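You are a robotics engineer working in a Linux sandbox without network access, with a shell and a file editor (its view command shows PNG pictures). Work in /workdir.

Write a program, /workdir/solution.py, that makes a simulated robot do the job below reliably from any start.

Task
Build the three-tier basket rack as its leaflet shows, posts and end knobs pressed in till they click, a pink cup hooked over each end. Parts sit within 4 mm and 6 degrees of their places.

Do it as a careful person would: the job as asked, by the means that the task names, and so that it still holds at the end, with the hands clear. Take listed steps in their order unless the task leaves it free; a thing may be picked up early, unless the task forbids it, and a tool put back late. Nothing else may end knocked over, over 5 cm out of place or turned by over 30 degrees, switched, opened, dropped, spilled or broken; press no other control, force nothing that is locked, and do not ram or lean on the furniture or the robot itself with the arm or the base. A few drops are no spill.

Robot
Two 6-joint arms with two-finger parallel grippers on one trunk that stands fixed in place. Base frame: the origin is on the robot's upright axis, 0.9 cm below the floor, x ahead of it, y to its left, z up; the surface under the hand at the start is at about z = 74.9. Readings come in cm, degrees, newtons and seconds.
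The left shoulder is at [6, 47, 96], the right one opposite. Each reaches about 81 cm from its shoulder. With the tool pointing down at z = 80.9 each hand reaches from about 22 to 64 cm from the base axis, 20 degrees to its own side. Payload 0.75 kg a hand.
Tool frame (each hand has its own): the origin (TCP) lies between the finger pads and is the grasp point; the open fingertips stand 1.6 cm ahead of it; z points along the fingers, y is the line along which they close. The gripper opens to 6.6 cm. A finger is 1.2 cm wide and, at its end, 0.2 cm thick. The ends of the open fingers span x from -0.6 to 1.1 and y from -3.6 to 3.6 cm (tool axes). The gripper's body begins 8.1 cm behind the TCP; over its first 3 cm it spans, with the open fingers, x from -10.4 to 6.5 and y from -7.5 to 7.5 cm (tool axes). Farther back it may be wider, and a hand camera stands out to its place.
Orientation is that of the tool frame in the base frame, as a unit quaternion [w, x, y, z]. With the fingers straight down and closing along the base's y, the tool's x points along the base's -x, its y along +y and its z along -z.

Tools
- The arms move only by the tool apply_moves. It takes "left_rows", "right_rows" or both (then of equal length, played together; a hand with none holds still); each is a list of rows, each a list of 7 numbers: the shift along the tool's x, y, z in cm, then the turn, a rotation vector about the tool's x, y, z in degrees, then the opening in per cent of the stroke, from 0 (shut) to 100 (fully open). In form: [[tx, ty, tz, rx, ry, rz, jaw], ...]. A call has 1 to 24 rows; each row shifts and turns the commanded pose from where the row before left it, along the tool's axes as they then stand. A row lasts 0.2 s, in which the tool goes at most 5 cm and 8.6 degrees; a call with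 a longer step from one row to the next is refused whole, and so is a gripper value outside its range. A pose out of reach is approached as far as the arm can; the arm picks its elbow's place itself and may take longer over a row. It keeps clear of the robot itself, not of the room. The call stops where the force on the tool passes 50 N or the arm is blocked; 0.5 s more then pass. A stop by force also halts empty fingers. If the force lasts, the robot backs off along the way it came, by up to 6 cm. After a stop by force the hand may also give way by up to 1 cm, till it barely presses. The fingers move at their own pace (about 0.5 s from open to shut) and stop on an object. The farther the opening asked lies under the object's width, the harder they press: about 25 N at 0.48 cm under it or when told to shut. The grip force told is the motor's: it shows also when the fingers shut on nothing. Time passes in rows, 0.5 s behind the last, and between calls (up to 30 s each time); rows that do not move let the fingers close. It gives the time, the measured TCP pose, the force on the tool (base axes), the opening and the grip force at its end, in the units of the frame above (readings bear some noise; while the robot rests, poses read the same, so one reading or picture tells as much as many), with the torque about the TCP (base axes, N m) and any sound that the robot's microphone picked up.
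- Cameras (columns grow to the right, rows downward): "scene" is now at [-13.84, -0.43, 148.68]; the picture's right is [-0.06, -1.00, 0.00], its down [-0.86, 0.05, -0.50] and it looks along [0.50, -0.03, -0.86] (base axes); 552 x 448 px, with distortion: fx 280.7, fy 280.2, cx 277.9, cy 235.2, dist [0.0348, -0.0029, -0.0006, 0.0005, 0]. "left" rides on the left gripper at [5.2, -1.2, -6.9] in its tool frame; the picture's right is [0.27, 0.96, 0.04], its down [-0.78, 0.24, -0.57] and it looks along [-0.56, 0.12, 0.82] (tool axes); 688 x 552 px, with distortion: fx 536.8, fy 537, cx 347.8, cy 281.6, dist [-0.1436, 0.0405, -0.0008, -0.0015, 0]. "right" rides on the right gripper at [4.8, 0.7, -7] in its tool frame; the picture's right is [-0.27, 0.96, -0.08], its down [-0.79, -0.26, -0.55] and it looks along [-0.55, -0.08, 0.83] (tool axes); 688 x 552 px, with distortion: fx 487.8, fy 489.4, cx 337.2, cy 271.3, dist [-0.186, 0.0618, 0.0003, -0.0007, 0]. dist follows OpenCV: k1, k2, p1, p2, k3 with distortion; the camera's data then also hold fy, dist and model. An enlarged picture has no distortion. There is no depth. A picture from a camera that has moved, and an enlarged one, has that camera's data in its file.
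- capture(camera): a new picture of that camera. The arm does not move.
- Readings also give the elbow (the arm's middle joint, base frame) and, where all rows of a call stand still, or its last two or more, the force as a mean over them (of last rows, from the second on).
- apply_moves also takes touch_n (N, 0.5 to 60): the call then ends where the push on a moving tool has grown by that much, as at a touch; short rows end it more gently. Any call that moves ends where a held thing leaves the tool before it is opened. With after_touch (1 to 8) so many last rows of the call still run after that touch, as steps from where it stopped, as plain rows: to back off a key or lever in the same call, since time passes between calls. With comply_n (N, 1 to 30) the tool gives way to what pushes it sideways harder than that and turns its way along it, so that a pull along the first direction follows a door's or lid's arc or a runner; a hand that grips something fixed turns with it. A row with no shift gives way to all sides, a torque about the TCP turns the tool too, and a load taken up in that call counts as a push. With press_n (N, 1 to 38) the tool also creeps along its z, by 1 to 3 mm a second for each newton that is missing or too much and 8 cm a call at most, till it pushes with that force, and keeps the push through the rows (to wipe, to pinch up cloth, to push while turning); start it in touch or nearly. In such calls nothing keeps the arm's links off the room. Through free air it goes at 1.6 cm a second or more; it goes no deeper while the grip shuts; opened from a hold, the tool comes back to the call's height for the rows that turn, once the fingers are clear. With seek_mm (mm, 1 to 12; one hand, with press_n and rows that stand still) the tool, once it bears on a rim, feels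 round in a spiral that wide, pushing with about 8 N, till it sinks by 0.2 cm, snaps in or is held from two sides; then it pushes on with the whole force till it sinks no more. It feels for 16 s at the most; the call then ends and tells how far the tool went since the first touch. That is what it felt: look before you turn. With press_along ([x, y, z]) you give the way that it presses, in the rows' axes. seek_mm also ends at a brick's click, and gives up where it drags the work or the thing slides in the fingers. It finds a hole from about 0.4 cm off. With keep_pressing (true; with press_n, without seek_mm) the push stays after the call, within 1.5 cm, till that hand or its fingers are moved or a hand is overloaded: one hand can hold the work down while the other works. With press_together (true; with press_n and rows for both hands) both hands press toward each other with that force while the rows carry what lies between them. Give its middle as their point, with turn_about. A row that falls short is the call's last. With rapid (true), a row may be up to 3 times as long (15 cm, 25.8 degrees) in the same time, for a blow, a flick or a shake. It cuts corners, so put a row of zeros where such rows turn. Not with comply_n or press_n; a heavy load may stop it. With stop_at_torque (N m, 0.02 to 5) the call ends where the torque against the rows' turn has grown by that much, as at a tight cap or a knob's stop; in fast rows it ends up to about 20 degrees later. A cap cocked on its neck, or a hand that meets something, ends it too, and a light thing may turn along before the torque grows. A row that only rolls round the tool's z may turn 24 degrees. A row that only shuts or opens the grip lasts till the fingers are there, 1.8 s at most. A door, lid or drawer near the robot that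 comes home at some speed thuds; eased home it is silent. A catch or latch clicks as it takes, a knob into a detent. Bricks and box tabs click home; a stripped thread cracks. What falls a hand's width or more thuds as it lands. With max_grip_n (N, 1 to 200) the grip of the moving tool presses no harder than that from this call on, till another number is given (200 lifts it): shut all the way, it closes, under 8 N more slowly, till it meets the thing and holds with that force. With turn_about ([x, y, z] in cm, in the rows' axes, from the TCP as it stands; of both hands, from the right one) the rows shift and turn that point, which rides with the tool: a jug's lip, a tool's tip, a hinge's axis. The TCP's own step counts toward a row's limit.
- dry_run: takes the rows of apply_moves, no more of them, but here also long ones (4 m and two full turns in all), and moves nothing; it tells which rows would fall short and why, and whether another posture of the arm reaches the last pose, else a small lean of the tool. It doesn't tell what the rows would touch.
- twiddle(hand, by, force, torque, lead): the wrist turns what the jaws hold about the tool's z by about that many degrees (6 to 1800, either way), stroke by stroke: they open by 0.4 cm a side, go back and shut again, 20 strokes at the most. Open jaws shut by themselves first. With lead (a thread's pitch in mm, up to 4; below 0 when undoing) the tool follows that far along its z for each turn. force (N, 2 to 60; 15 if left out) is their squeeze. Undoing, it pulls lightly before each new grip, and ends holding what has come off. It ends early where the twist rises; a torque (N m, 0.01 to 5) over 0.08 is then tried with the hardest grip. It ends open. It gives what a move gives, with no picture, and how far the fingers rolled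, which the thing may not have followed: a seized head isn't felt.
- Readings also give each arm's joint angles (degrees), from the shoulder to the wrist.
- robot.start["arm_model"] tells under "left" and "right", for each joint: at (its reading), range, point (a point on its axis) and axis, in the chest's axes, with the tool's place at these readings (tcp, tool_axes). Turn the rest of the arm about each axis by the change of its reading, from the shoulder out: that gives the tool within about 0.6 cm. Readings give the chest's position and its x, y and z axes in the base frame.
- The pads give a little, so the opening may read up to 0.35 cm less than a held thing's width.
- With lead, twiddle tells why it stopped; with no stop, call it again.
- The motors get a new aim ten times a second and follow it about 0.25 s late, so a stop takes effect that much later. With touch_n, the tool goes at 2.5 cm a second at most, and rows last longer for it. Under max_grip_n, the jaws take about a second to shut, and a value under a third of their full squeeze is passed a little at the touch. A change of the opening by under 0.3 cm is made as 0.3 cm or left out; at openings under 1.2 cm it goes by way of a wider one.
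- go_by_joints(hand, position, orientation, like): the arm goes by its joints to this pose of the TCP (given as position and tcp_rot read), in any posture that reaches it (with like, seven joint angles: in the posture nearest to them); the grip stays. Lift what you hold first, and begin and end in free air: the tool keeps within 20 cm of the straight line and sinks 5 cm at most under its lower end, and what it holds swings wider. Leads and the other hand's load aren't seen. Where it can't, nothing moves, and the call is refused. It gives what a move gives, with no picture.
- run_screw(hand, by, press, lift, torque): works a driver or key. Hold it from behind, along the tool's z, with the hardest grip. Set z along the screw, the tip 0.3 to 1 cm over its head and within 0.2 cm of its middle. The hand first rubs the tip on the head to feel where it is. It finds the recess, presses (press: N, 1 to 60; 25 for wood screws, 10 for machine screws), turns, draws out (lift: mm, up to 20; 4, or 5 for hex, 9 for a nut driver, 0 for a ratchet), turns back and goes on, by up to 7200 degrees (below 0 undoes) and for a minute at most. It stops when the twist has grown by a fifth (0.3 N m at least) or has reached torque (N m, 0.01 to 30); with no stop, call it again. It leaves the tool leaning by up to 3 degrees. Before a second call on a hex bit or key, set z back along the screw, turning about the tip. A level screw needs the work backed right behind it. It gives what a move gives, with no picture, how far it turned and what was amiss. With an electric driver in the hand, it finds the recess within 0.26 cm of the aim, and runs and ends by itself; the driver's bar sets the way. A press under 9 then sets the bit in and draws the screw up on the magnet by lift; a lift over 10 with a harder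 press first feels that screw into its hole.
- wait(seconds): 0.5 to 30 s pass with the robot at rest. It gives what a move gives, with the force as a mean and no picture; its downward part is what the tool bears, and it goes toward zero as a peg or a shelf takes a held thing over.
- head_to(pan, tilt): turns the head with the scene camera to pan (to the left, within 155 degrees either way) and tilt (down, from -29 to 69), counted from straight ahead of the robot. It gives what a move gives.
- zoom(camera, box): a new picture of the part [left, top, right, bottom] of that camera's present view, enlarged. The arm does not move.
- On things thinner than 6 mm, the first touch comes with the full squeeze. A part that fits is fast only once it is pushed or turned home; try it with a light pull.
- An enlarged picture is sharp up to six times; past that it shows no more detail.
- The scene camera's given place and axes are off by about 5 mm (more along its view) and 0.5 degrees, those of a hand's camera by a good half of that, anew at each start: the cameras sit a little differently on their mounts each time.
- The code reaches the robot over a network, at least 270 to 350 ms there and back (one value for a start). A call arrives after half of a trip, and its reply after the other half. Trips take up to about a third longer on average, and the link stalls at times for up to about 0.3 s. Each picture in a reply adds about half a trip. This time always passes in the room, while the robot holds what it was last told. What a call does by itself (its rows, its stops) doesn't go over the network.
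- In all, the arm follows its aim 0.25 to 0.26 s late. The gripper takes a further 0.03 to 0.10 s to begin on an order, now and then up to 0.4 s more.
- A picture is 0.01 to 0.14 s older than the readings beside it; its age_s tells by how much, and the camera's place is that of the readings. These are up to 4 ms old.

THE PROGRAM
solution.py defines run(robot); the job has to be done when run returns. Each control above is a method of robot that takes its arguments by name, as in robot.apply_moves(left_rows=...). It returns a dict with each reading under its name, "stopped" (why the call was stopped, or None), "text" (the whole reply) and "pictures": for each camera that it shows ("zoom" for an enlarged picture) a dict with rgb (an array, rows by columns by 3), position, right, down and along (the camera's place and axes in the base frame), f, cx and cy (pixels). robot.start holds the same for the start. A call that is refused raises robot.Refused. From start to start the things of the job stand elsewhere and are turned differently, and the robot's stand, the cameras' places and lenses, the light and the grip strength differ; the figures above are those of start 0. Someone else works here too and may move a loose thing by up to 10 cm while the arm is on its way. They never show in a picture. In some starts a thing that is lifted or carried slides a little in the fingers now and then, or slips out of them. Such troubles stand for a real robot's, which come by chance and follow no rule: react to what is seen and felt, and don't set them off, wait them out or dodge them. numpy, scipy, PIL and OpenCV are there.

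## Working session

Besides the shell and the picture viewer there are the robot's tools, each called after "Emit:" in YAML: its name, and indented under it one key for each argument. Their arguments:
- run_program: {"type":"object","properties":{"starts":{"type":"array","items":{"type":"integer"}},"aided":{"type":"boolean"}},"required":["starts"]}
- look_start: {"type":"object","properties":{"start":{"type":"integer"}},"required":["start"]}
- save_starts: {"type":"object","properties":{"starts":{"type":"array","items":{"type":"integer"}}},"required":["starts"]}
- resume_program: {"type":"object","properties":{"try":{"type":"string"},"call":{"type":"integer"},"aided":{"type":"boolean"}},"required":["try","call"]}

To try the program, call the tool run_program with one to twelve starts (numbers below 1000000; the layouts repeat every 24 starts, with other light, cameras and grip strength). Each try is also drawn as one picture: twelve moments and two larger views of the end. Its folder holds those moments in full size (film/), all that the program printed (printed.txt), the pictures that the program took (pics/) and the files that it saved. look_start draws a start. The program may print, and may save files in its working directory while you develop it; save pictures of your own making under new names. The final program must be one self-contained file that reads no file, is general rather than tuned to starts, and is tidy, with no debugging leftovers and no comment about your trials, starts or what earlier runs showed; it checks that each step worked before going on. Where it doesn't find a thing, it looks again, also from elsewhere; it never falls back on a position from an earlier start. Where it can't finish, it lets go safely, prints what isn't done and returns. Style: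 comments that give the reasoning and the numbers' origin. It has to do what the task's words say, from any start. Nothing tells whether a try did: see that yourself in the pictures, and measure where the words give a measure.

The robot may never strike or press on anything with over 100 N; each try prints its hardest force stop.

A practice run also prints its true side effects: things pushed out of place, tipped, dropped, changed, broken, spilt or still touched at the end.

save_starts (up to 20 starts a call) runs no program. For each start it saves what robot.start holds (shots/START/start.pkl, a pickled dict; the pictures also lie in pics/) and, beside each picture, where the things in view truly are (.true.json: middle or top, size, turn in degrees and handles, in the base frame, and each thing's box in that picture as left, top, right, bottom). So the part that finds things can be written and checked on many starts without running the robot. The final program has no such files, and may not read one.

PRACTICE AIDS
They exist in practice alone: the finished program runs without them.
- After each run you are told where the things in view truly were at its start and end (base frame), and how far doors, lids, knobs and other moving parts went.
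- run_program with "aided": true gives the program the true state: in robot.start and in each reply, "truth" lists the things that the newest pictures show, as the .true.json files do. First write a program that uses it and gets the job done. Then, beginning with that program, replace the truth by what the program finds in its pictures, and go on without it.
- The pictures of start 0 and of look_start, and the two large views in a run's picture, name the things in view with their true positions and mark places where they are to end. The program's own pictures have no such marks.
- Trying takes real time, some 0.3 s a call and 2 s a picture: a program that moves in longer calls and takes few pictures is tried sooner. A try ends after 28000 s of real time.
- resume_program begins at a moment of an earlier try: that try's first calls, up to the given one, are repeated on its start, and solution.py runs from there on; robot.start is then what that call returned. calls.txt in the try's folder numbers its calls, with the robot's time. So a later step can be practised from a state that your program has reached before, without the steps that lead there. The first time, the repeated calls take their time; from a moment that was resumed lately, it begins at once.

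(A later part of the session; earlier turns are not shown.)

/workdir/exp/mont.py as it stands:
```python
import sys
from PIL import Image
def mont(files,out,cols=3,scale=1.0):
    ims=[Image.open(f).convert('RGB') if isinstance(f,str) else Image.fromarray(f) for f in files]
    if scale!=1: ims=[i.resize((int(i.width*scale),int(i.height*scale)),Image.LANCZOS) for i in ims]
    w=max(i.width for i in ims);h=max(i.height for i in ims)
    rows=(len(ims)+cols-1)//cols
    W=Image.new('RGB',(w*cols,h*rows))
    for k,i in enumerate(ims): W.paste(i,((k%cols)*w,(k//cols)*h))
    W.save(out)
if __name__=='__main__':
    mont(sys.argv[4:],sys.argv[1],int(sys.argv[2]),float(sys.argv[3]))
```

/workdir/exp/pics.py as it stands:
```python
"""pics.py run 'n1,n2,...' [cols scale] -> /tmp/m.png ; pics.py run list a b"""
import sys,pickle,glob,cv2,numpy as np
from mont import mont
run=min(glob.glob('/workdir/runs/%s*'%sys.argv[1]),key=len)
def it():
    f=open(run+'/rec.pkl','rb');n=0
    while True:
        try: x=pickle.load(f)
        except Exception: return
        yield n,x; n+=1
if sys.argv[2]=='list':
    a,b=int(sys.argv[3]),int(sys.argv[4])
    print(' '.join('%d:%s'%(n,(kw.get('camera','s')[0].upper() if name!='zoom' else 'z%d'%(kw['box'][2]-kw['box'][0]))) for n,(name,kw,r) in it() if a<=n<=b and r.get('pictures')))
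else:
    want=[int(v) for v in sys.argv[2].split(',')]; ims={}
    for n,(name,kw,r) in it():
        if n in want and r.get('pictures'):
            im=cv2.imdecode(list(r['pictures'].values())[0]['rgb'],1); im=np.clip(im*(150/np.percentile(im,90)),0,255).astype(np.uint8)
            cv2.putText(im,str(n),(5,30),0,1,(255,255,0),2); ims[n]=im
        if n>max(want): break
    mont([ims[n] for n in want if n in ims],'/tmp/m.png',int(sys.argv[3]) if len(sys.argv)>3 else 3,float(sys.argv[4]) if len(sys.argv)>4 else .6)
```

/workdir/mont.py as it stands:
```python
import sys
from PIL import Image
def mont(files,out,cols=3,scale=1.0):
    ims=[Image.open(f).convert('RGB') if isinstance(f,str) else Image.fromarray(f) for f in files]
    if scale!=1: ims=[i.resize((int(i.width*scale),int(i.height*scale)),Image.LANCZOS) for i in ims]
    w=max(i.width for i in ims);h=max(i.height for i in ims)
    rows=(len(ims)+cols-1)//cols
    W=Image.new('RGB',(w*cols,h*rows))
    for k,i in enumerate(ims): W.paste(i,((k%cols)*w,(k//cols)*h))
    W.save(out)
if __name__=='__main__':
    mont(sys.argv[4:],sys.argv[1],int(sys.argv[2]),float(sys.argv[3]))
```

```bash
cd /workdir && cat src/70_building.py
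```

```text
# ----------------------------------------------------------------------------
# Building the rack, step by step as the leaflet shows it.
# ----------------------------------------------------------------------------

# After the purple basket: what is fitted, and to which basket.
LEAFLET = [("divider", "purple"), ("long post", "purple"), ("green", "purple"), ("divider", "green"),
           ("short post", "green"), ("blue", "green"), ("knob", "blue"), ("cup", "blue")]
TRIES = 8
LIMITS = (0.26, 5)  # the task's 4 mm and 6 degrees, less what the cameras may be off by


def seats_for(kind, basket):
    s = basket.shape.scale
    if kind == "divider":
        # It stands on the floor, between two ribs on each long wall.
        depth = Basket.DEPTH * s
        return [Seat(pose([x * s, 0, 1.9 * s - depth]) @ spun(90), basket, depth) for x in Basket.SLOTS]
    if kind == "cup":
        # Outside a short wall, which lies in the middle of the hook's gap.
        return [Seat(spun(end) @ pose([-12.65 * s, 0, -0.07 * s]), basket, 1.5 * s, -0.6 * X) for end in (0, 180)]
    if kind in Basket.COLOURS:
        posts = Pegged.LENGTHS["long post" if kind == "green" else "short post"]
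        return [Seat(pose([0, 0, (posts + 4) * s]), basket, 1.4 * s)]
    return [Seat(pose(socket), basket, 1.4 * s) for socket in basket.shape.sockets]


class Builder:
    def __init__(self, robot):
        self.link = Link(robot)
        self.bench = Bench(self.link)
        self.handler = Handler(self.bench)
        self.site, self.laid_out = None, []
        self.baskets = {}

    def build(self):
        self.bench.prepare()
        self.site = self.choose_site()
        self.laid_out = [Seat(basket.T.copy()) for basket in self.bench.loose(*Basket.COLOURS)]
        self.persist(self.set_base)
        self.persist(self.make_room)
        self.assemble()

    def assemble(self):
        for _ in range(3):
            for kind, to in LEAFLET:
                while self.free_seats(kind, to):
                    self.persist(self.fit, kind, to)
                    self.persist(self.press_home, kind)
            self.persist(self.inspect)
            if not self.undone():
                return
        raise Setback("parts keep coming off the rack")

    def free_seats(self, kind, to):
        fitted = [t.world for t in self.bench.things if t.fitted and t.shape.kind == kind]
        return [seat for seat in seats_for(kind, self.baskets[to])
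                if all(norm((seat.world - T)[:3, 3]) > 2 for T in fitted)]

    def undone(self):
        """How many parts of each kind are not yet in their places, or not clicked in."""
        done = [t.shape.kind for t in self.bench.things if t.fitted and (t.clicked or not isinstance(t.shape, Pegged))]
        return collections.Counter(KIT) - collections.Counter(done)

    def persist(self, step, *arguments):
        for attempt in range(TRIES):
            try:
                if attempt:
                    self.recover()
                return step(*arguments)
            except Setback as setback:
                print(f"Setback: {setback}")
                self.bench.misgivings += [arm.tool.T for arm in self.bench.arms if not arm.at_home]
                if attempt == TRIES - 1:
                    raise

    def recover(self):
        self.free_hands()
        if self.baskets:
            self.handler.find_rack(list(self.baskets.values())[-1])
        self.bench.look_around()

    def free_hands(self):
        """Sets down what the hands still hold, and draws them back."""
        bench, handler = self.bench, self.handler
        for arm in bench.arms:
            if arm.held and not handler.grips_on(arm, arm.held.shape):
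                bench.lose(arm.held)
                arm.held = None
            if not arm.at_home:
                arm.resync()
                if not arm.held:
                    arm.play([], max(arm.opening, arm.width + 0.8), rest=3)
                arm.steer(handler.over(arm, arm.tool.T, 6))
            if arm.held:
                self.put_down(arm)
        bench.park()

    def put_down(self, arm):
        """Sets the held part on a rest, else back where it was, else on the table just as it is held."""
        handler, part = self.handler, arm.held
        for seat in self.rests(part) + [part.origin] + self.on_strip(part, [(0.0, part.world[:3, :3])]):
            with contextlib.suppress(Setback):
                handler.bring(arm, seat)
                break
        else:
            raise Setback(f"there is no place to set the {part.shape.kind} down")
        try:
            handler.insert(arm, seat)
        except Setback:
            handler.lower(arm, seat)
        handler.let_go(arm)
        part.sunk = seat.entry > 0

    # --- the place for the rack

    def choose_site(self):
        """The rack is built on the bare strip before the mat: only there do both arms reach all of it."""
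        bench, shape = self.bench, Basket("purple", self.bench.scale)

        def site_at(y):
            T = pose([0, y, bench.table + shape.height]) @ spun(90 + heading(bench.mat_edge[:3, 0]) / 2)
            outline = put(T, shape.points)
            nearest = max(bench.brink[0], bench.table_edge[0, 3] - 1) - outline[:, 0].min()
            farthest = -put(inv(bench.mat_edge), outline)[:, 0].max()
            # From 3.5 cm on the platform hides little; further room goes to the mat's side, where the hands work.
            room = min(3.5, (farthest - nearest) / 2)
            # The arms work best about y = 2; the site goes toward the strip's wider end only where that is too narrow.
            return 1 / max(room, 0.01) + ((y - 2) / 10) ** 2, pose((nearest + room) * X) @ T

        site = min(map(site_at, range(-9, 7)), key=lambda pair: pair[0])[1]
        print('site', site[:3, 3], 'brink', bench.brink, 'gap', put(site, shape.points)[:, 0].min() - bench.brink[0])  # DEV
        return Seat(site)

    def vacant(self, part, seat):
        cloud = put(raised(seat.T, 2.5), part.shape.cloud)
        middle = put(seat.T, part.shape.middle)
        return self.bench.room(np.pad(cloud, ((0, 0), (0, 1))), [part]) > 1.4 and not any(
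            norm(thing.middle - middle) < 5 for thing in self.bench.things if thing is not part)

    def on_strip(self, part, turns):
        """Vacant places beside the site for the part in each of the turns (cost, rotation), the best first."""
        bench, seats = self.bench, []
        rows = (0,) if isinstance(part.shape, Basket) else (-4, 1.5)
        for side, y, x in itertools.product((-1, 1), (26, 31.5, 37), rows):
            at = pose([*put(self.site.T, [side * y + 2 - self.site.T[1, 3], x, 0])[:2], bench.table])
            crowded = sum(t.T[0, 3] < 36 and t.T[1, 3] * side > 20 for t in bench.loose(part.shape.kind)) >= 2
            seats += [Seat(at @ resting(part.shape, R), cost=cost + 0.6 * crowded + abs(y - 33) / 25)
                      for cost, R in turns]
        seats = [seat for seat in seats if put(inv(bench.mat_edge) @ seat.T, part.shape.points)[:, 0].max() < -0.5]
        return sorted((seat for seat in seats if self.vacant(part, seat)), key=lambda seat: seat.cost)

    def rests(self, part):
        """Places where a part can be set down for a while, and be taken again."""
        shape = part.shape
        if isinstance(shape, Cup):
            top, floor = self.baskets["blue"], -Basket.DEPTH * shape.scale
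            return [Seat(raised(resting(shape, turn(Z * yaw)), floor), top) for yaw in range(0, 360, 90)]
        if isinstance(shape, Basket):
            return [seat for seat in self.laid_out if self.vacant(part, seat)] + self.on_strip(
                part, [(0.0, self.site.T[:3, :3])])
        if isinstance(shape, Pegged):
            lying = [(2.0, turn(Z * yaw) @ turn(96 * X)) for yaw in range(0, 360, 45)]
            return self.on_strip(part, [(0.0, np.eye(3))] + lying)
        return []

    def make_room(self):
        """Sets aside the posts and knobs that lie on the site, or that the growing rack would shut off."""
        bench = self.bench
        for kind in ("knob", "short post", "long post"):
            baskets = {"purple": Thing(Basket("purple", bench.scale), self.site.T)}
            future = list(baskets.values())
            for earlier, to in itertools.takewhile(lambda step: step[0] != kind, LEAFLET):
                shape = shape_of(earlier, bench.scale)
                future += [Thing(shape, seat.world) for seat in seats_for(earlier, baskets[to])]
                baskets[earlier] = future[-1]
            outline = np.vstack([put(thing.T, thing.shape.points) for thing in future])
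            local = put(inv(self.site.T), outline)
            rack = Convex(put(self.site.T, corners(*zip(local.min(0) - 0.7, local.max(0) + 0.7))))
            seats = seats_for(kind, baskets[dict(LEAFLET)[kind]])
            for part in sorted(bench.loose(kind), key=lambda t: t.middle[0]):
                distance = rack.distance(part.middle)
                if distance > 16:
                    continue
                if distance > 3:
                    plan = self.handler.plan(part, seats)
                    bench.fences.append(rack)
                    shut_off = plan.arm is None or (
                        not any(self.handler.takings(part, lambda: 0.9)) if part.T[2, 2] > 0.9
                        else bench.clearance(plan.arm, raised(plan.pick, 3), plan.opening) < 0.5)
                    bench.fences.pop()
                    if not shut_off:
                        continue
                self.set_aside(part)

    def set_aside(self, part):
        if isinstance(part.shape, Divider):
            return self.hold_out(part)
        plan = self.handler.plan(part, self.rests(part))
        if plan.arm and not self.carry(part, plan, (1.0, 8)) and part not in self.bench.things:
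            raise Setback(f"the {part.shape.kind} is not seen where it was set down")
        return plan.arm is not None

    def hold_out(self, part):
        """Takes a fallen divider by its edges, and holds it out for the other hand to take by its faces."""
        bench, handler = self.bench, self.handler
        if part.sunk or any(arm.held for arm in bench.arms):
            return False
        part.shape = FlatDivider(bench.scale)
        normal = part.T[:3, 1] * np.sign(part.T[2, 1])
        if angle(normal, Z) < 7:
            part.expect(pose(part.middle, swing(normal, Z) @ part.T[:3, :3]))
        plans = [plan for plan, _ in handler.takings(part, lambda: NO_PLAN.cost)]
        if not plans:
            return False
        plan = min(plans, key=lambda plan: plan.cost)
        arm = plan.arm
        handler.grasp(part, plan)
        handler.lift(arm)
        pictures = handler.look(arm, part)
        handler.follow_held(pictures, part)
        handler.tell_way_up(pictures, part)
        # Both hands lean toward each other by 45 degrees, midway between the arms and above all things.
        poses = [pose([x, 0, bench.table + 26], turn(yaw * Z) @ turn(-45 * arm.sign * X) @ turn(roll * Z) @ DOWN)
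                 for x in (40, 46) for yaw in (0, -15, 15) for roll in (0, 180)]
        T = bench.best_pose(arm, [T for T in poses if (T @ part.T)[2, 2] > 0], STROKE)[1]
        if T is None:
            raise Setback("there is no room to hand the divider over")
        bench.travel(arm, T)
        handler.take_aim(arm, part.origin)
        bench.lose(part)
        bench.admit(Thing(Divider(bench.scale), part.world))
        return True

    def carry(self, part, plan, limits):
        """Tells whether the part has come to lie within limits (cm, degrees) of the plan's seat."""
        handler, arm = self.handler, plan.arm
        self.bench.misgivings.append(plan.pick)
        handler.grasp(part, plan)
        if not hooked(part, plan.seat):
            handler.lift(arm)
            handler.bring(arm, plan.seat)
            handler.insert(arm, plan.seat)
        if hooked(part, plan.seat):
            handler.centre(arm, plan.seat)
        handler.let_go(arm)
        self.bench.misgivings.pop()
        return handler.sits(handler.look(arm, part, plan.seat.parent), part, plan.seat, limits)

    # --- the steps

    def on_rack(self, part):
        base = self.baskets.get("purple")
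        return base is not None and not part.sunk and (abs(put(inv(base.T), part.middle)[:2]) < (11, 8)).all()

    def urgency(self, part):
        """First what lies or leans, then what may topple."""
        def slotted_with(other):
            """The stand's slots are 3.6 apart and hold dividers in line."""
            x, y, _, _, _, yaw = gap(part.T, nearest_like(part.shape, other.T, part.T))
            return abs(x) < 0.3 and abs(wrap(y, 3.6 * part.shape.scale)) < 0.3 and abs(yaw) < 1.2

        free = isinstance(part.shape, Divider) and sum(map(slotted_with, self.bench.loose("divider"))) < 2
        return part.T[2, 2] < 0.9, free

    def choose(self, kind, seats):
        """A part of the kind and a plan for it; one that cannot get there in one go is set aside first."""
        for _ in range(4):
            parts = self.bench.loose(kind)
            if not parts:
                raise Setback(f"no {kind} is to be seen")
            # What lies amiss on the rack would be in the way of the other parts.
            parts = list(filter(self.on_rack, parts)) or parts
            for part, seat in itertools.product(parts, seats):
                if hooked(part, seat):
                    parts, seats = [part], [seat]
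            # The seats are shared out among all the parts, so that the last one is not left with too hard a one.
            plans = [self.handler.plans(part, seats) for part in parts]
            pairs = zip(*linear_sum_assignment([[plan.cost ** 2 for plan in row] for row in plans]))
            options = [(parts[i], plans[i][j]) for i, j in pairs if plans[i][j].arm]
            if len(parts) > len(seats):
                options = [(part, plan) for part, row in zip(parts, plans) for plan in row if plan.arm]
            if options:
                return max(options, key=lambda option: (self.urgency(option[0]), -option[1].cost))
            if not any(map(self.set_aside, parts)):
                break
        # Something small that no grip takes may be no part at all, so the next search passes it over.
        for part in parts:
            self.bench.lose(part)
            self.bench.suspects += [part.middle] * (kind not in Basket.COLOURS)
        raise Setback(f"no grip brings the {kind} to its place")

    def set_base(self):
        self.make_room()
        basket, plan = self.choose("purple", [self.site])
        if not self.carry(basket, plan, (1.5, 5)) or angle(basket.T[:3, 2], Z) > 1.5:
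            # It may stand on something, which the next search has to see.
            if basket in self.bench.things:
                self.set_aside(basket)
            raise Setback("the purple basket does not stand flat on its site")
        basket.expect(pose(basket.T[:3, 3]) @ spun(heading(basket.T[:3, 0])), [1, 1, 1, 0.03, 0.03, 2])
        self.bench.park()
        sights = self.bench.sights([self.bench.head.zoom([basket])], [basket])
        locate(sights, 1.0)
        if support(sights) < 0.6:
            raise Setback("the purple basket is not seen on its site")
        self.bench.calibrate(sights, 3)
        self.bench.table = basket.T[2, 3] - basket.shape.height
        basket.fitted = True
        self.baskets["purple"] = basket

    def fit(self, kind, to):
        part, plan = self.choose(kind, self.free_seats(kind, to))
        part.clicked = False
        if not self.carry(part, plan, LIMITS):
            raise Setback(f"the {kind} does not sit in its place")
        self.attach(part, plan.seat)

    def attach(self, part, seat):
        part.expect(nearest_like(part.shape, seat.T, inv(seat.parent.world) @ part.T))
        part.parent, part.fitted = seat.parent, True
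        if isinstance(part.shape, Basket):
            self.baskets[part.shape.kind] = part

    def press_home(self, kind):
        """Presses the posts or knobs of a kind till as many have clicked as are fitted."""
        pegged = [t for t in self.bench.things if t.fitted and isinstance(t.shape, Pegged)]
        newest = [t for t in pegged if t.shape.kind == kind]
        for part in [t for t in newest if not t.clicked] or newest:
            part.clicked = self.link.clicks >= len(pegged) or self.handler.press(part) or part.clicked
            if not part.clicked:
                self.handler.find_rack(part.parent)
                raise Setback(f"the {kind} did not click")

    def inspect(self):
        """Looks the rack over with the hands clear. The top tier lies right only if all under it does."""
        bench, top = self.bench, self.baskets["blue"]
        self.handler.find_rack(top)
        parts = [t for t in bench.things if t.parent is top]
        picture = bench.head.zoom(parts)
        for part in parts:
            seat = min(seats_for(part.shape.kind, top), key=lambda seat: norm((seat.T - part.T)[:3, 3]))
            part.expect(part.world)
            part.parent, part.fitted = None, False
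            if self.handler.sits([picture], part, seat, LIMITS):
                self.attach(part, seat)
        bench.park()


def run(robot):
    builder = Builder(robot)
    try:
        builder.build()
        print("The rack is built.")
    except Setback as setback:
        with contextlib.suppress(Setback):
            builder.free_hands()
        undone = ", ".join(f"{kind} ({count})" for kind, count in builder.undone().items())
        print(f"Given up, since {setback}. Not fitted: {undone or 'nothing'}.")
```

```bash
cd /workdir && grep -n "Setback\|TAKE knob\|shut \|at pick" runs/026_start47/log.txt | head -60; cat exp/lg
```

```text
46:  75 TAKE knob t=163.3 left cost 3.54 open 4.4 tilt 1 [46.42  8.03 76.14] -> [33.53 33.66 75.11] [ -43.   54.   58.    1.   67. -101.]
48:  84    at pick [-0.07 -0.11  0.11] [-0.03  0.17 -0.05] [ 5.9 -5.2  1.2]
49:  85    shut 2.18 2.36
57: 101 TAKE knob t=232.9 left cost 0.49 open 4.4 tilt 24 [47.13  3.06 76.64] -> [28.23 33.51 75.15] [-52.  50.  69.  22.  45. 127.]
62: 111    at pick [0.03 0.   0.09] [-0.03  0.18  0.05] [-4.8  7.4  4.4]
63: 112    shut 2.11 2.36
75: 143    at pick [-0.05  0.02 -0.08] [0.1  0.35 0.2 ] [-16.9 -11.1   3.6]
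76: 144    shut 0.18 0.28
92: 187    at pick [-0.02 -0.15 -0.03] [-0.06  0.19 -0.04] [-5.9 -3.7  4.1]
93: 188    shut 0.17 0.28
110: 224    at pick [-0.03 -0.11 -0.03] [-0.14  0.18 -0.01] [-3.5 -2.3  3.4]
111: 225    shut 0.17 0.28
130: 260    at pick [-0.05 -0.02  0.01] [ 0.02  0.1  -0.12] [-1.   0.2  4. ]
131: 261    shut 1.77 1.89
148: 294    at pick [-0.01  0.07  0.05] [-0.06 -0.   -0.24] [ 5.9 -3.5  4.4]
149: 295    shut 1.78 1.89
167: 327    at pick [-0.11  0.25 -0.07] [0.1  0.71 0.44] [-8.8  5.1  3.6]
168: 328    shut 1.78 1.89
187: 365    at pick [ 0.02 -0.01  0.08] [ 0.04 -0.04 -0.03] [ 2.4 -2.8  4.8]
188: 366    shut 1.77 1.89
205: 401    at pick [-0.15 -0.03  0.09] [-0.07  0.27 -0.01] [-22.5  -1.1   4.6]
206: 402    shut 0.18 0.28
220: 433    at pick [ 0.04 -0.01 -0.03] [-0.   -0.13 -0.12] [ 7.9  3.4 -0.1]
221: 434    shut 0.17 0.28
239: 468    at pick [ 0.   -0.11  0.06] [-0.21  0.06 -0.1 ] [3.5 2.9 2.8]
240: 469    shut 0.17 0.28
258: 504    at pick [-0.06 -0.07  0.  ] [-0.04 -0.09  0.18] [ 4.5 -1.5  4.7]
259: 505    shut 1.76 1.89
274: 538    at pick [-0.04 -0.05 -0.03] [-0.    0.1   0.17] [-2.2  1.4  4. ]
275: 539    shut 1.77 1.89
290: 573    at pick [-0.04  0.03 -0.07] [ 0.11  0.01 -0.13] [-2.6  0.6  3.8]
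291: 574    shut 1.77 1.89
310: 612    at pick [-0.2   0.06 -0.18] [0.23 0.22 0.  ] [-7.8  3.9  3.8]
311: 613    shut 1.77 1.89
327: 651    at pick [ 0.01  0.1  -0.17] [ 0.06 -0.2  -0.15] [13.  -3.2  0. ]
328: 652    shut 0.2 0.28
342: 671 TAKE knob t=1299.2 left cost 1.20 open 4.4 tilt 32 [30.18 33.67 75.13] -> [23.17 11.41 97.06] [-20.  34. 112. -12.  65. -15.]
344: 681    at pick [-0.03  0.03 -0.  ] [ 0.15 -0.   -0.32] [-10.9   2.7   5.3]
345: 682    shut 2.17 2.36
362: 711 TAKE knob t=1395.9 left cost 1.30 open 4.4 tilt 26 [33.76 33.37 74.96] -> [36.29 10.85 97.11] [-32.  35. 107.   8.  64.   7.]
365: 715 Setback: the knob is not where it was thought to be
369: 730 TAKE knob t=1454.5 left cost 1.31 open 3.7 tilt 31 [31.46 38.85 75.05] -> [36.29 10.94 97.1 ] [-43.  23. 138.  51.  40.  38.]
371: 739    at pick [-0.09  0.09  0.02] [0.09 0.08 0.19] [-1.6  0.4  6.3]
372: 740    shut 2.17 2.36
390: 769 TAKE knob t=1540.4 right cost 0.26 open 4.4 tilt 16 [46.05 -6.34 76.72] -> [35.52 -7.95 97.14] [ 40.  53.  61.  17.  62. -77.]
392: 779    at pick [ 0.01 -0.01  0.03] [-0.17  0.01  0.06] [-16.5 -13.7   3.9]
393: 780    shut 2.15 2.36
411: 808 TAKE knob t=1607.6 right cost 0.34 open 4.4 tilt 24 [46.64 -1.67 76.73] -> [22.31 -7.4  97.11] [ 42.  54.  60.  23.  52. -62.]
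413: 817    at pick [-0.02  0.02 -0.08] [-0.18  0.14 -0.22] [-13.9 -13.4   5.1]
414: 818    shut 3.28 2.36
415: 818 Setback: the fingers missed the knob
417: 828 TAKE knob t=1633.1 right cost 0.43 open 4.4 tilt 24 [46.6  -1.63 76.73] -> [22.21 -7.44 97.1 ] [ 42.  52.  64.  23.  49. 121.]
419: 837    at pick [-0.1  -0.   -0.04] [ 0.15 -0.19 -0.04] [7.6 6.  2.3]
420: 838    shut 3.3 2.36
421: 838 Setback: the fingers missed the knob
423: 848 TAKE knob t=1664.2 left cost 0.77 open 4.4 tilt 40 [46.56 -1.4  76.67] -> [22.21 -7.44 97.1 ] [-41.  53.  68. -47.  39.  78.]
425: 858    at pick [-0.24  0.03 -0.18] [ 0.15  0.54 -0.24] [-15.6  13.8   6. ]
426: 859    shut 3.28 2.36
427: 859 Setback: the fingers missed the knob
429: 870 TAKE knob t=1701.6 left cost 0.84 open 4.4 tilt 40 [46.45 -1.34 76.71] -> [22.21 -7.44 97.1 ] [-41.  53.  69. -49.  40. -98.]
#!/bin/bash
# lg RUN a b [exclude regex]
awk -v a=$2 -v b=$3 '$1>=a && $1<=b' /workdir/runs/$1/log.txt | grep -vE "${4:-zzzz}" | sed -E 's/ +/ /g; s/\[ /[/g; s/ \]/]/g' | cut -c1-${W:-150}
```

```bash
cd /workdir && cat src/40_arm.py
```

```text
# ----------------------------------------------------------------------------
# The robot: its link and its arms.
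# ----------------------------------------------------------------------------

STROKE = 6.6
# Lengths and limits (less a margin) of the arm that robot.start["arm_model"] describes.
# Its upper arm is cranked, so the elbow is straight at a reading of CRANK.
UPPER_ARM, FOREARM, HAND, CRANK = 30.59, 30.0, 20.0, 11.31
JOINT_LOW = np.array([-120, -70, 0, -100, 14, -168])
JOINT_HIGH = np.array([120, 66, 160, 100, 120, 168])
# Farther from the shoulder the wrist has so little lever on the elbow that the
# elbow's friction alone reads as a force near the robot's stop at 50 N.
WRIST_REACH = 58.3
DOWN = np.diag([-1.0, 1.0, -1.0])
# What may be off in an arm, and by how much (degrees or cm): each joint's zero, the
# shoulder's place, the two long links, the lean of the base, and the tool's own pose.
FLAW_SPREAD = np.array([1, 0.6, 0.6, 2.5, 1.5, 2] + [0.4] * 3 + [0.1] * 2 + [0.3] * 2 + [0.2] * 3 + [0.5] * 3)
# What those flaws leave unexplained of the tool's pose.
PLAY = np.array([0.04, 0.04, 0.04, 0.12, 0.12, 0.12])
# How far each joint trails its aim by friction (degrees, at 50 cm of reach) and how stiff
# it is (N m per radian), as its readings show when it goes to and fro and when it presses.
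FRICTION = np.array([0.12, 1.05, 0.4, 0.15, 0.2, 0.2])
STIFFNESS = np.array([43, 230, 200, 12, 32, 12])


def way_out(T):
    """Upward, but square to the way the fingers close, so that they pass what lies between them."""
    return unit(Z - T[2, 1] * T[:3, 1])


class Setback(Exception):
    """A step did not work; it may when it is begun anew."""


class Link:
    """The robot, with its latest readings and, by ear, the number of push fits that are home."""

    def __init__(self, robot):
        self.robot, self.state = robot, robot.start
        self.clicks = 0

    def call(self, name, **arguments):
        try:
            reply = getattr(self.robot, name)(**arguments)
        except self.robot.Refused as refusal:
            raise Setback(f"{name} was refused: {refusal}") from None
        if "left_position" in reply:
            self.state = reply
        heard = str(reply.get("heard"))
        self.clicks += heard.count("snap") + heard.count("click") - heard.count("pop")
        return reply


class Arm:
    """One arm. Poses are true ones in the world unless they are called readings or aims."""

    def __init__(self, link, side):
        self.link, self.side = link, side
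        start = link.robot.start
        self.sign = 1 if side == "left" else -1
        self.shoulder = np.array(start["arm_model"][side]["point"][1]) + start["chest position"]
        self.aim, self.opening = self.reading(), STROKE
        self.slack, self.astray = np.zeros(6), True
        self.grey = None
        self.flaws = Flaws(FLAW_SPREAD)
        self.tool = Thing(Fingers(self.width), self.aim)
        self.camera = Picture(start["pictures"][side])
        self.camera.parent = self.tool
        # The task gives the hand cameras' error as some 3 mm and 0.3 degrees.
        self.camera.expect(inv(self.aim) @ self.camera.T, [0.2, 0.2, 0.3, 0.25, 0.25, 0.3])
        lens = put(self.camera.T, -1.2 * Z)
        self.body = Thing(Shape("hand", 1.0, [
            corners((-3.4, 3.4), (-7.5, 7.5), (-11.1, -8.1)), corners((-11.2, -3), (-2.4, 2.4), (-14.5, -9.5)),
            corners((-3.3, 3.3), (-3.3, 3.3), (-23, -11)), put(self.camera.T, corners((-1, 1), (-1, 1), (-2.2, -0.2)))
        ], []), pose(), parent=self.tool)
        self.body_balls = np.array([[x, y, -9.6, 1.8] for x in (-1.7, 1.7) for y in (-6, -3, 0, 3, 6)]
                                   + [[0, 0, z, 3.4] for z in (-13.5, -17, -20)]
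                                   + [[-8.4, 0, -11.9, 3.3], [*lens, 1.7]])
        self.forearm = Shape("forearm", 1.0, [lathe([(4.5, 0), (4.5, FOREARM)])], [])
        self.finger_cloud = Fingers(1.0).cloud
        self.home = pose([28, 44 * self.sign, 113], DOWN)
        self.held = None
        self.refresh()

    # --- readings

    def reading(self):
        w, x, y, z = self.link.state[self.side + "_tcp_rot"]
        return pose(self.link.state[self.side + "_position"], Rotation.from_quat([x, y, z, w]).as_matrix())

    @property
    def width(self):
        return self.link.state[self.side + "_width"]

    @property
    def force(self):
        return np.array(self.link.state[self.side + "_wrist_force"])

    @property
    def lead(self):
        """How far the aim lies above the tool; it shrinks when the tool meets something below."""
        return self.aim[2, 3] - self.reading()[2, 3]

    @property
    def at_home(self):
        return norm((self.aim - self.home)[:3, 3]) < 3

    def refresh(self):
        self.tool.shape = Fingers(self.width)
        self.tool.expect(self.corrected(self.reading()))

    # --- kinematics: waist, shoulder, elbow, forearm roll, wrist pitch, wrist roll

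    def stretch(self, T):
        return norm(T[:3, 3] - HAND * T[:3, 2] - self.shoulder)

    def joints(self, T):
        wrist = T[:3, 3] - HAND * T[:3, 2] - self.shoulder
        bend = np.arccos(np.clip((wrist @ wrist - UPPER_ARM ** 2 - FOREARM ** 2) / (2 * UPPER_ARM * FOREARM), -1, 1))
        lean = (np.arctan2(norm(wrist[:2]), wrist[2])
                - np.arctan2(FOREARM * np.sin(bend), UPPER_ARM + FOREARM * np.cos(bend)))
        M = (turn(Z * heading(wrist)) @ turn(Y * np.degrees(lean + bend))).T @ T[:3, :3]
        hand = np.degrees([np.arctan2(M[1, 2], M[0, 2]), np.arccos(np.clip(M[2, 2], -1, 1)),
                           np.arctan2(M[2, 1], -M[2, 0])])
        return np.r_[heading(wrist), np.degrees(lean) - CRANK, np.degrees(bend) + CRANK, hand]

    def links(self, q):
        """The tool's pose at joint angles q, and a point and the axis of each joint."""
        waist = turn(Z * q[0])
        forearm = waist @ turn(Y * (q[1] + q[2]))
        rolled = forearm @ turn(Z * q[3])
        R = rolled @ turn(Y * q[4]) @ turn(Z * q[5])
        elbow = self.shoulder + UPPER_ARM * (waist @ turn(Y * (q[1] + CRANK)))[:, 2]
        wrist = elbow + FOREARM * forearm[:, 2]
        points = np.array([self.shoulder, self.shoulder, elbow, wrist, wrist, wrist])
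        axes = np.array([Z, waist[:, 1], waist[:, 1], forearm[:, 2], rolled[:, 1], R[:, 2]])
        return pose(wrist + HAND * R[:, 2], R), points, axes

    def flaw_effects(self, reading):
        """How each flaw of the arm (see FLAW_SPREAD) moves the tool off its reading, in the tool's axes."""
        q = self.joints(reading)
        T, points, axes = self.links(q)
        p, R = T[:3, 3], T[:3, :3]
        joint = np.c_[np.radians(np.cross(axes, p - points)), axes]
        shifts = np.vstack([np.eye(3), unit(np.diff(points[1:4], axis=0))])
        world = np.vstack([joint, np.c_[shifts, np.zeros((5, 3))],
                           np.c_[np.radians(np.cross([X, Y], p - self.shoulder)), [X, Y]]])
        return np.c_[np.c_[world[:, :3] @ R, world[:, 3:] @ R].T, np.eye(6)]

    def corrected(self, reading):
        return reading @ nudge(self.flaw_effects(reading) @ self.flaws.values)

    def reading_for(self, T):
        reading = T
        for _ in range(3):
            reading = T @ inv(nudge(self.flaw_effects(reading) @ self.flaws.values))
        return reading

    def strain(self, T):
        """0 for a pose that the arm takes with ease, up to about 1 at its limits, infinite beyond."""
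        if self.stretch(T) > WRIST_REACH + 2 or T[2, 2] > 0.2:
            return np.inf
        reading = T @ inv(nudge(self.flaw_effects(T) @ self.flaws.values))
        q = self.joints(reading)
        room = min((q - JOINT_LOW).min() / 15, (JOINT_HIGH - q).min() / 15, (WRIST_REACH - self.stretch(reading)) / 4)
        return np.inf if room < 0 else max(0.0, 1 - room) ** 2

    def balls(self, T, width):
        """Balls (x, y, z, radius) that cover the fingers, the hand and the forearm at tool pose T."""
        fingers = self.finger_cloud + np.sign(self.finger_cloud[:, 1:2]) * Y * (width - 1.0) / 2
        elbow, wrist = self.links(self.joints(T))[1][2:4]
        return np.vstack([np.c_[put(T, fingers), np.zeros(len(fingers))],
                          np.c_[put(T, self.body_balls[:, :3]), self.body_balls[:, 3]],
                          np.c_[np.linspace(elbow, wrist, 7), np.full(7, 4.5)]])

    def limbs(self):
        """The fingers, the hand and the forearm, where they are now."""
        elbow, wrist = self.links(self.joints(self.tool.T))[1][2:4]
        return [self.tool, self.body, Thing(self.forearm, pose(elbow, swing(Z, wrist - elbow)))]

    # --- motion

    def friction(self):
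        """The shoulder's friction grows with the lever of the arm's weight."""
        return FRICTION * [1, norm((self.aim[:3, 3] - self.shoulder)[:2]) / 50, 1, 1, 1, 1]

    def trail(self, aims):
        """The poses that the tool takes on its way through the aims, rather too low than too high.

        Joints that lift the arm trail by their friction and sag by as much again.
        """
        q = self.joints(self.reading())
        for aim in aims:
            wanted, reach = self.joints(aim), norm((aim[:3, 3] - self.shoulder)[:2])
            q = np.clip(q, wanted, wanted + [0, 0.5 + reach / 20, 1.2, 0, 0.8, 0])
            yield self.corrected(self.links(q)[0])

    def play(self, aims, opening=None, rest=1):
        """Sends the arm through a list of aims, one row each; rest rows stand still at the end."""
        if opening is not None:
            self.opening = float(np.clip(opening, 0, STROKE))
        aims = list(aims)
        aims += [aims[-1] if aims else self.aim] * rest
        for first in range(0, len(aims), 24):
            part = [self.aim] + aims[first:first + 24]
            rows = [[float(v) for v in gap(a, b)] + [100 * self.opening / STROKE] for a, b in zip(part, part[1:])]
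            reply = self.link.call("apply_moves", **{self.side + "_rows": rows})
            for change in np.diff([self.joints(aim) for aim in part], axis=0):
                self.slack = np.clip(self.slack + change, -self.friction(), self.friction())
            self.aim = self.reading() if reply["stopped"] else part[-1]
            self.astray |= bool(reply["stopped"]) or "out of reach" in reply["text"]
            if "out of reach" in reply["text"]: print('   SHORT', reply["text"].split("arm can:")[1][:130])  # DEV
            self.refresh()
            if reply["stopped"]:
                raise Setback(f"the {self.side} arm was stopped: {reply['stopped']}")

    def resync(self):
        """Makes the robot's commanded pose, which no reading tells, the pose that is read."""
        if self.astray:
            reading = self.reading()
            x, y, z, w = Rotation.from_matrix(reading[:3, :3]).as_quat().tolist()
            with contextlib.suppress(Setback):
                self.link.call("go_by_joints", hand=self.side, position=reading[:3, 3].tolist(),
                               orientation=[w, x, y, z])
                self.aim, self.slack, self.astray = reading, np.zeros(6), False
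                self.refresh()

    def steer(self, goal, pace=1.0, push=0.0):
        """Goes straight to the goal, and adds push newtons to its downward push there.

        The aims keep their present lead over the readings. A joint that has to
        turn the other way first gets its aim across its band of friction, or it
        would start late and the tool would swerve.
        """
        now, wanted = self.reading(), self.reading_for(goal)
        q = self.joints(now)
        change = self.joints(wanted) - q
        lead = self.joints(self.aim) - q
        lead += (self.friction() * np.sign(change) - self.slack) * np.minimum(abs(change) / 0.8, 1)
        _, points, axes = self.links(q)
        lead += np.degrees(np.cross(axes, (now[:3, 3] - points) / 100) @ (-push * Z) / STIFFNESS)
        aims = [self.links(self.joints(T) + lead)[0] for T in between(now, wanted, pace)]
        self.play(between(self.aim, aims[0], 4.0) + aims[1:])

    def sweep(self, readings, pace=4.0):
        """Aims through the readings, straight in the joints."""
        aims = []
        for a, b in zip(readings, readings[1:]):
            qa, qb = self.joints(a), self.joints(b)
            count = 1
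            while True:
                leg = [self.links(qa + (qb - qa) * t)[0] for t in np.linspace(0, 1, count + 1)]
                steps = np.array([gap(c, d) for c, d in zip(leg, leg[1:])])
                excess = max(norm(steps[:, :3], axis=1).max() / pace, norm(steps[:, 3:], axis=1).max() / 8)
                if excess <= 1:
                    break
                count = int(count * excess) + 1
            aims += leg[1:]
        return aims

    def picture(self):
        """A picture from the hand's camera, which hangs on the tool's frame as it is now."""
        return Picture(self.link.call("capture", camera=self.side)["pictures"][self.side], self.camera, self.grey)
```

```bash
cd /workdir; python3 exp/pics.py 026_start47 list 805 880; cat exp/core.py | head -70; cat exp/devlog.py
```

```text
811:R 812:z92 822:z100 823:z138 824:z138 825:z138 826:z138 827:z138 828:z138 831:R 832:z92 842:z100 843:z138 844:z138 845:z138 846:z138 847:z138 848:z138 852:L 853:z92 864:z100 865:z138 866:z138 867:z138 868:z138 869:z138 870:z138 874:L 875:z92
import glob,pickle,json,sys,time
exec(compile(''.join(open(f).read() for f in sorted(glob.glob('/workdir/src/*.py'))),'SRC','exec'))
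from mont import mont
np.set_printoptions(precision=2,suppress=True,linewidth=170,legacy="1.25")
def R_of(q): return Rotation.from_quat([q[1],q[2],q[3],q[0]]).as_matrix()
def overlay(sights,crop=False,k=1):
    pic=sights[0].picture; im=np.clip(pic.rgb*1.3,0,255).astype(np.uint8); o=np.zeros(2)
    if crop:
        uv=np.vstack([s.uv for s in sights]); c=(uv.min(0)+uv.max(0))/2; w=np.ptp(uv,axis=0).max()/2+15; k=crop/(2*w); o=c-w
        im=cv2.warpAffine(im,np.c_[k*np.eye(2),-k*o],(crop,crop),flags=cv2.INTER_CUBIC)
    for s in sights:
        if not len(s.points): continue
        m=s.misses()[0]; uv=pic.pixels(put(s.thing.world,s.points))
        for p,r,w in zip((uv-o)*k,m,s.weight): cv2.circle(im,tuple(np.round(p*16).astype(int)),16,(0,255,0) if abs(r)<1.3 and w>0 else (255,0,0),-1,cv2.LINE_AA,4)
    return im
def fit_params(make,g,sights,reaches,sig=.3,fixed=()):
    """joint fit of shape params and frames. make(g,sight)->shape"""
    keys=[k for k in g if k not in fixed]; g0=dict(g); g=dict(g)
    for reach in reaches:
        frames=[]
        for s in sights:
            s.thing.shape=make(g,s); s.snap(reach)
            frames+=[f for f in dict.fromkeys(s.thing.chain()+s.picture.chain()) if f.info is not None and f not in frames]
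        n=len(keys); slots={f:slice(n+6*i,n+6*i+6) for i,f in enumerate(frames)}
        A=np.zeros((n+6*len(frames),)*2);b=np.zeros(len(A)); A[:n,:n]=np.eye(n)/sig**2; b[:n]=[(g0[k]-g[k])/sig**2 for k in keys]
        for f,sl in slots.items(): A[sl,sl]=f.info; b[sl]=f.info@gap(f.T,f.prior)
        data=[]
        for s in sights:
            if not len(s.points): continue
            miss,world,slope=s.misses(); J=np.zeros((len(miss),len(b))); W=s.thing.world; eye=put(inv(W),s.picture.world[:3,3])
            P0,T0,N0=s.thing.shape.edges(eye); i0=norm(s.points[:,None]-P0,axis=2).argmin(1)
            for i,k in enumerate(keys):
                P,T,N=make({**g,k:g[k]+.02},s).edges(eye); j=(norm(s.points[:,None]-P,axis=2)+norm(N0[i0][:,None]-N,axis=2)).argmin(1)
                d=P[j]-s.points; d-=T[j]*(d*T[j]).sum(1)[:,None]
                J[:,i]=np.clip(((d@W[:3,:3].T)*slope).sum(1)/.02,-1.5*norm(slope,axis=1),1.5*norm(slope,axis=1))
            for sign,chain in((1,s.thing.chain()),(-1,s.picture.chain())):
                for f in chain:
                    if f in slots:
                        W=f.world; J[:,slots[f]]+=sign*np.c_[slope@W[:3,:3],np.radians(np.cross(world-W[:3,3],slope))@W[:3,:3]]
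            data.append((J,miss,s.weight))
        J,miss,w0=[np.concatenate(x) for x in zip(*data)]; st=np.zeros(len(b))
        for _ in range(3):
            w=w0/(1+((miss+J@st)/(.6*reach))**2)**2; st=np.linalg.solve(A+J.T@(J*w[:,None]),b-J.T@(miss*w))
        for i,k in enumerate(keys): g[k]+=st[i]
        for f,sl in slots.items(): f.T=f.T@nudge(st[sl])
    for s in sights: s.thing.shape=make(g,s)
    print({k:round(float(v),3) for k,v in g.items()},'med',np.median(abs(miss+J@st)).round(2))
    return g
def load(run):
    out=[];f=open(run+'/rec.pkl','rb')
    while True:
        try: out.append(pickle.load(f))
        except Exception: return out
def data(r):
    p=dict(list(r['pictures'].values())[0] if 'pictures' in r else r); p['rgb']=cv2.imdecode(p['rgb'],1); return p
def full(r):
    r=dict(r)
    if r.get('pictures'): r['pictures']={k:data(p) for k,p in r['pictures'].items()}
    return r
def last(k=1): return sorted(glob.glob('/workdir/runs/*'))[-k]
import io
class _U(pickle.Unpickler):
    def persistent_load(s,p): return globals().get(p[1]) if p[0]=='g' else None
def rundir(r): return sorted(glob.glob('/workdir/runs/%s*'%r),key=lambda p:-len(p))[-1]
def ck(run,n=None):
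    """the last checkpoint at or before call n"""
    f=open(rundir(run)+'/ck.pkl','rb'); best=None
    while True:
        try: k,b=pickle.load(f)
        except EOFError: break


# ---- dev only: record all calls, checkpoints
import pickle as _pk, traceback as _tb, time as _tm, io as _io, os as _os
class _Rec:
    def __init__(s,robot):
        s._r=robot; s.start=robot.start; s.Refused=robot.Refused; s.f=open('rec.pkl','wb'); s.n=0; s.dump('start',{},robot.start)
    def dump(s,name,kw,r):
        d=dict(r)
        if d.get('pictures'):
            d['pictures']={k:{**p,'rgb':cv2.imencode('.png',p['rgb'],[cv2.IMWRITE_PNG_COMPRESSION,1])[1]} for k,p in d['pictures'].items()}
        _pk.dump((name,kw,d),s.f); s.f.flush()
    def __getattr__(s,name):
        def f(**kw):
            s.n+=1
            try: r=getattr(s._r,name)(**kw)
            except s.Refused as e:
                s.dump(name,kw,{'refused':str(e)}); print('   REFUSED',name,str(e)[:200]); raise
            if r.get('heard') and r['heard']!='snap': print('   HEARD',r['heard'])
            s.dump(name,kw,r); return r
        return f
class _P(_pk.Pickler):
    def persistent_id(s,o):
        if isinstance(o,type) and globals().get(o.__name__) is o: return ('g',o.__name__)
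        if o is REC: return ('g','REC')
        if o is PLATFORM: return ('g','PLATFORM')
        if isinstance(o,np.ndarray) and o.size>1e5 and o.dtype!=np.float64: return ('none',)
class _U(_pk.Unpickler):
    def persistent_load(s,p): return globals()[p[1]] if p[0]=='g' else None
def _ck(b):
    with open('ck.pkl','ab') as f:
        buf=_io.BytesIO(); _P(buf).dump(b); _pk.dump((REC.n,buf.getvalue()),f)
def _hook(name):
    old=getattr(Builder,name)
    def new(self,*a,**k):
        _ck(self); return old(self,*a,**k)
    setattr(Builder,name,new)
def _resumed(b):
    if not b.baskets: b.persist(b.set_base); b.persist(b.make_room)
    b.assemble()
_run=run; _print=print
def print(*a,**k): _print('%4d'%REC.n,*a,**k,flush=True)
def run(robot):
    global REC
    np.set_printoptions(precision=2,suppress=True,linewidth=200,legacy='1.25')
    REC=_Rec(robot); t0=_tm.time()
    import sys
    out=sys.stdout; sys.stdout=open('log.txt','w')
    for name in ('fit','make_room','set_base','recover'): _hook(name)
    try:
        if '_STATE' in globals():
            import base64,zlib
            b=_U(_io.BytesIO(zlib.decompress(base64.b64decode(_STATE)))).load()
            B=b.bench
            for t in B.things: t.shape=shape_of(t.shape.kind,B.scale)
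            for a in B.arms: a.body.shape.pieces=tuple(a.body.shape.pieces); a.refresh(); a.__dict__.setdefault("forearm",Shape("forearm",1.0,[lathe([(3.5,0),(3.5,FOREARM)])],[]))
            B.__dict__.setdefault('suspects',[]); B.__dict__.setdefault('deck',Thing(Shape('platform',1.0,[corners((-38,0),(-70,70),(-4,0))],[]),pose(BRINK))); b.__dict__.setdefault('laid_out',[])
            try: globals().get('resumed',_resumed)(b); print('resumed run done')
            except Setback as e: print('Given up',e)
        else: _run(REC)
    except Exception: _tb.print_exc(file=sys.stdout); _print('CRASH',file=out)
    finally:
        try: REC.zoom(camera='scene',box=[196,160,356,300])
        except Exception: pass
        print('real',round(_tm.time()-t0),'cpu',round(_tm.process_time()))
        sys.stdout.close(); sys.stdout=out; _print(open('log.txt').read()[-120:])
```

```bash
cd /workdir && sed -n 70,120p exp/core.py; python3 exp/pics.py 026_start47 811,812,852,874 2 0.8
```

```text
        except EOFError: break
        if n is None or k<=n: best=(k,b)
    print('checkpoint',best[0]); return renew(_U(io.BytesIO(best[1])).load())
def replies(run,ns):
    f=open(rundir(run)+'/rec.pkl','rb'); out={}
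    for n in range(max(ns)+1):
        x=pickle.load(f)
        if n in ns: out[n]=full(x[2])
    return [out[n] for n in ns]
def at(b,run,ns):
    """pictures of calls ns, with the builder's arms set to the last readings before the last of them"""
    f=open(rundir(run)+'/rec.pkl','rb'); out=[]; B=b.bench
    for n in range(max(ns)+1):
        x=pickle.load(f)[2]
        if 'left_position' in x: b.link.state=x
        if n in ns and x.get('pictures'):
            k,p=list(full(x)['pictures'].items())[0]
            a={'left':B.arms[0],'right':B.arms[1]}.get(k)
            out.append(Picture(p,a.camera,a.grey) if a else Picture(p,B.head.view,B.head.grey))
    for a in B.arms: a.refresh()
    return out

def renew(b):
    B=b.bench
    for t in B.things: t.shape=shape_of(t.shape.kind,B.scale)
    for a in B.arms: a.body.shape.pieces=tuple(a.body.shape.pieces); a.refresh(); a.__dict__.setdefault('forearm',Shape('forearm',1.0,[lathe([(3.5,0),(3.5,FOREARM)])],[]))
    B.__dict__.setdefault('suspects',[]); B.__dict__.setdefault('deck',Thing(Shape('platform',1.0,[corners((-38,0),(-70,70),(-4,0))],[]),pose(BRINK))); b.__dict__.setdefault('laid_out',[]); return b
def aims(b,run,n0,n1):
    """advance the arms' aims by the rows of calls n0+1..n1"""
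    f=open(rundir(run)+'/rec.pkl','rb')
    for n in range(n1+1):
        name,kw,x=pickle.load(f)
        for a in b.bench.arms:
            if n>n0:
                for r in kw.get(a.side+'_rows',[]): a.aim=a.aim@nudge(np.array(r[:6]))

def first_state(run):
    """builder at the first checkpoint, and its first survey picture (arms parked)"""
    k,_=pickle.load(open(rundir(run)+'/ck.pkl','rb'))
    with contextlib.redirect_stdout(io.StringIO()): b=ck(run,k)
    f=open(rundir(run)+'/rec.pkl','rb'); tiles=[]
    while len(tiles)<6:
        name,kw,x=pickle.load(f)
        if 'left_position' in x: b.link.state=x
        tiles=tiles+[x] if name=='zoom' and kw['box'][2]-kw['box'][0]==138 else []
    for a in b.bench.arms: a.refresh(); a.aim=a.home
    b.bench.head.hues=dict(HUES)
    return b,b.bench.head.join([full(x)['pictures']['zoom'] for x in tiles])

def walk(run,ns):
    """yields (n, builder at the last checkpoint before n with the readings of n, pictures n-1 and n)"""
```

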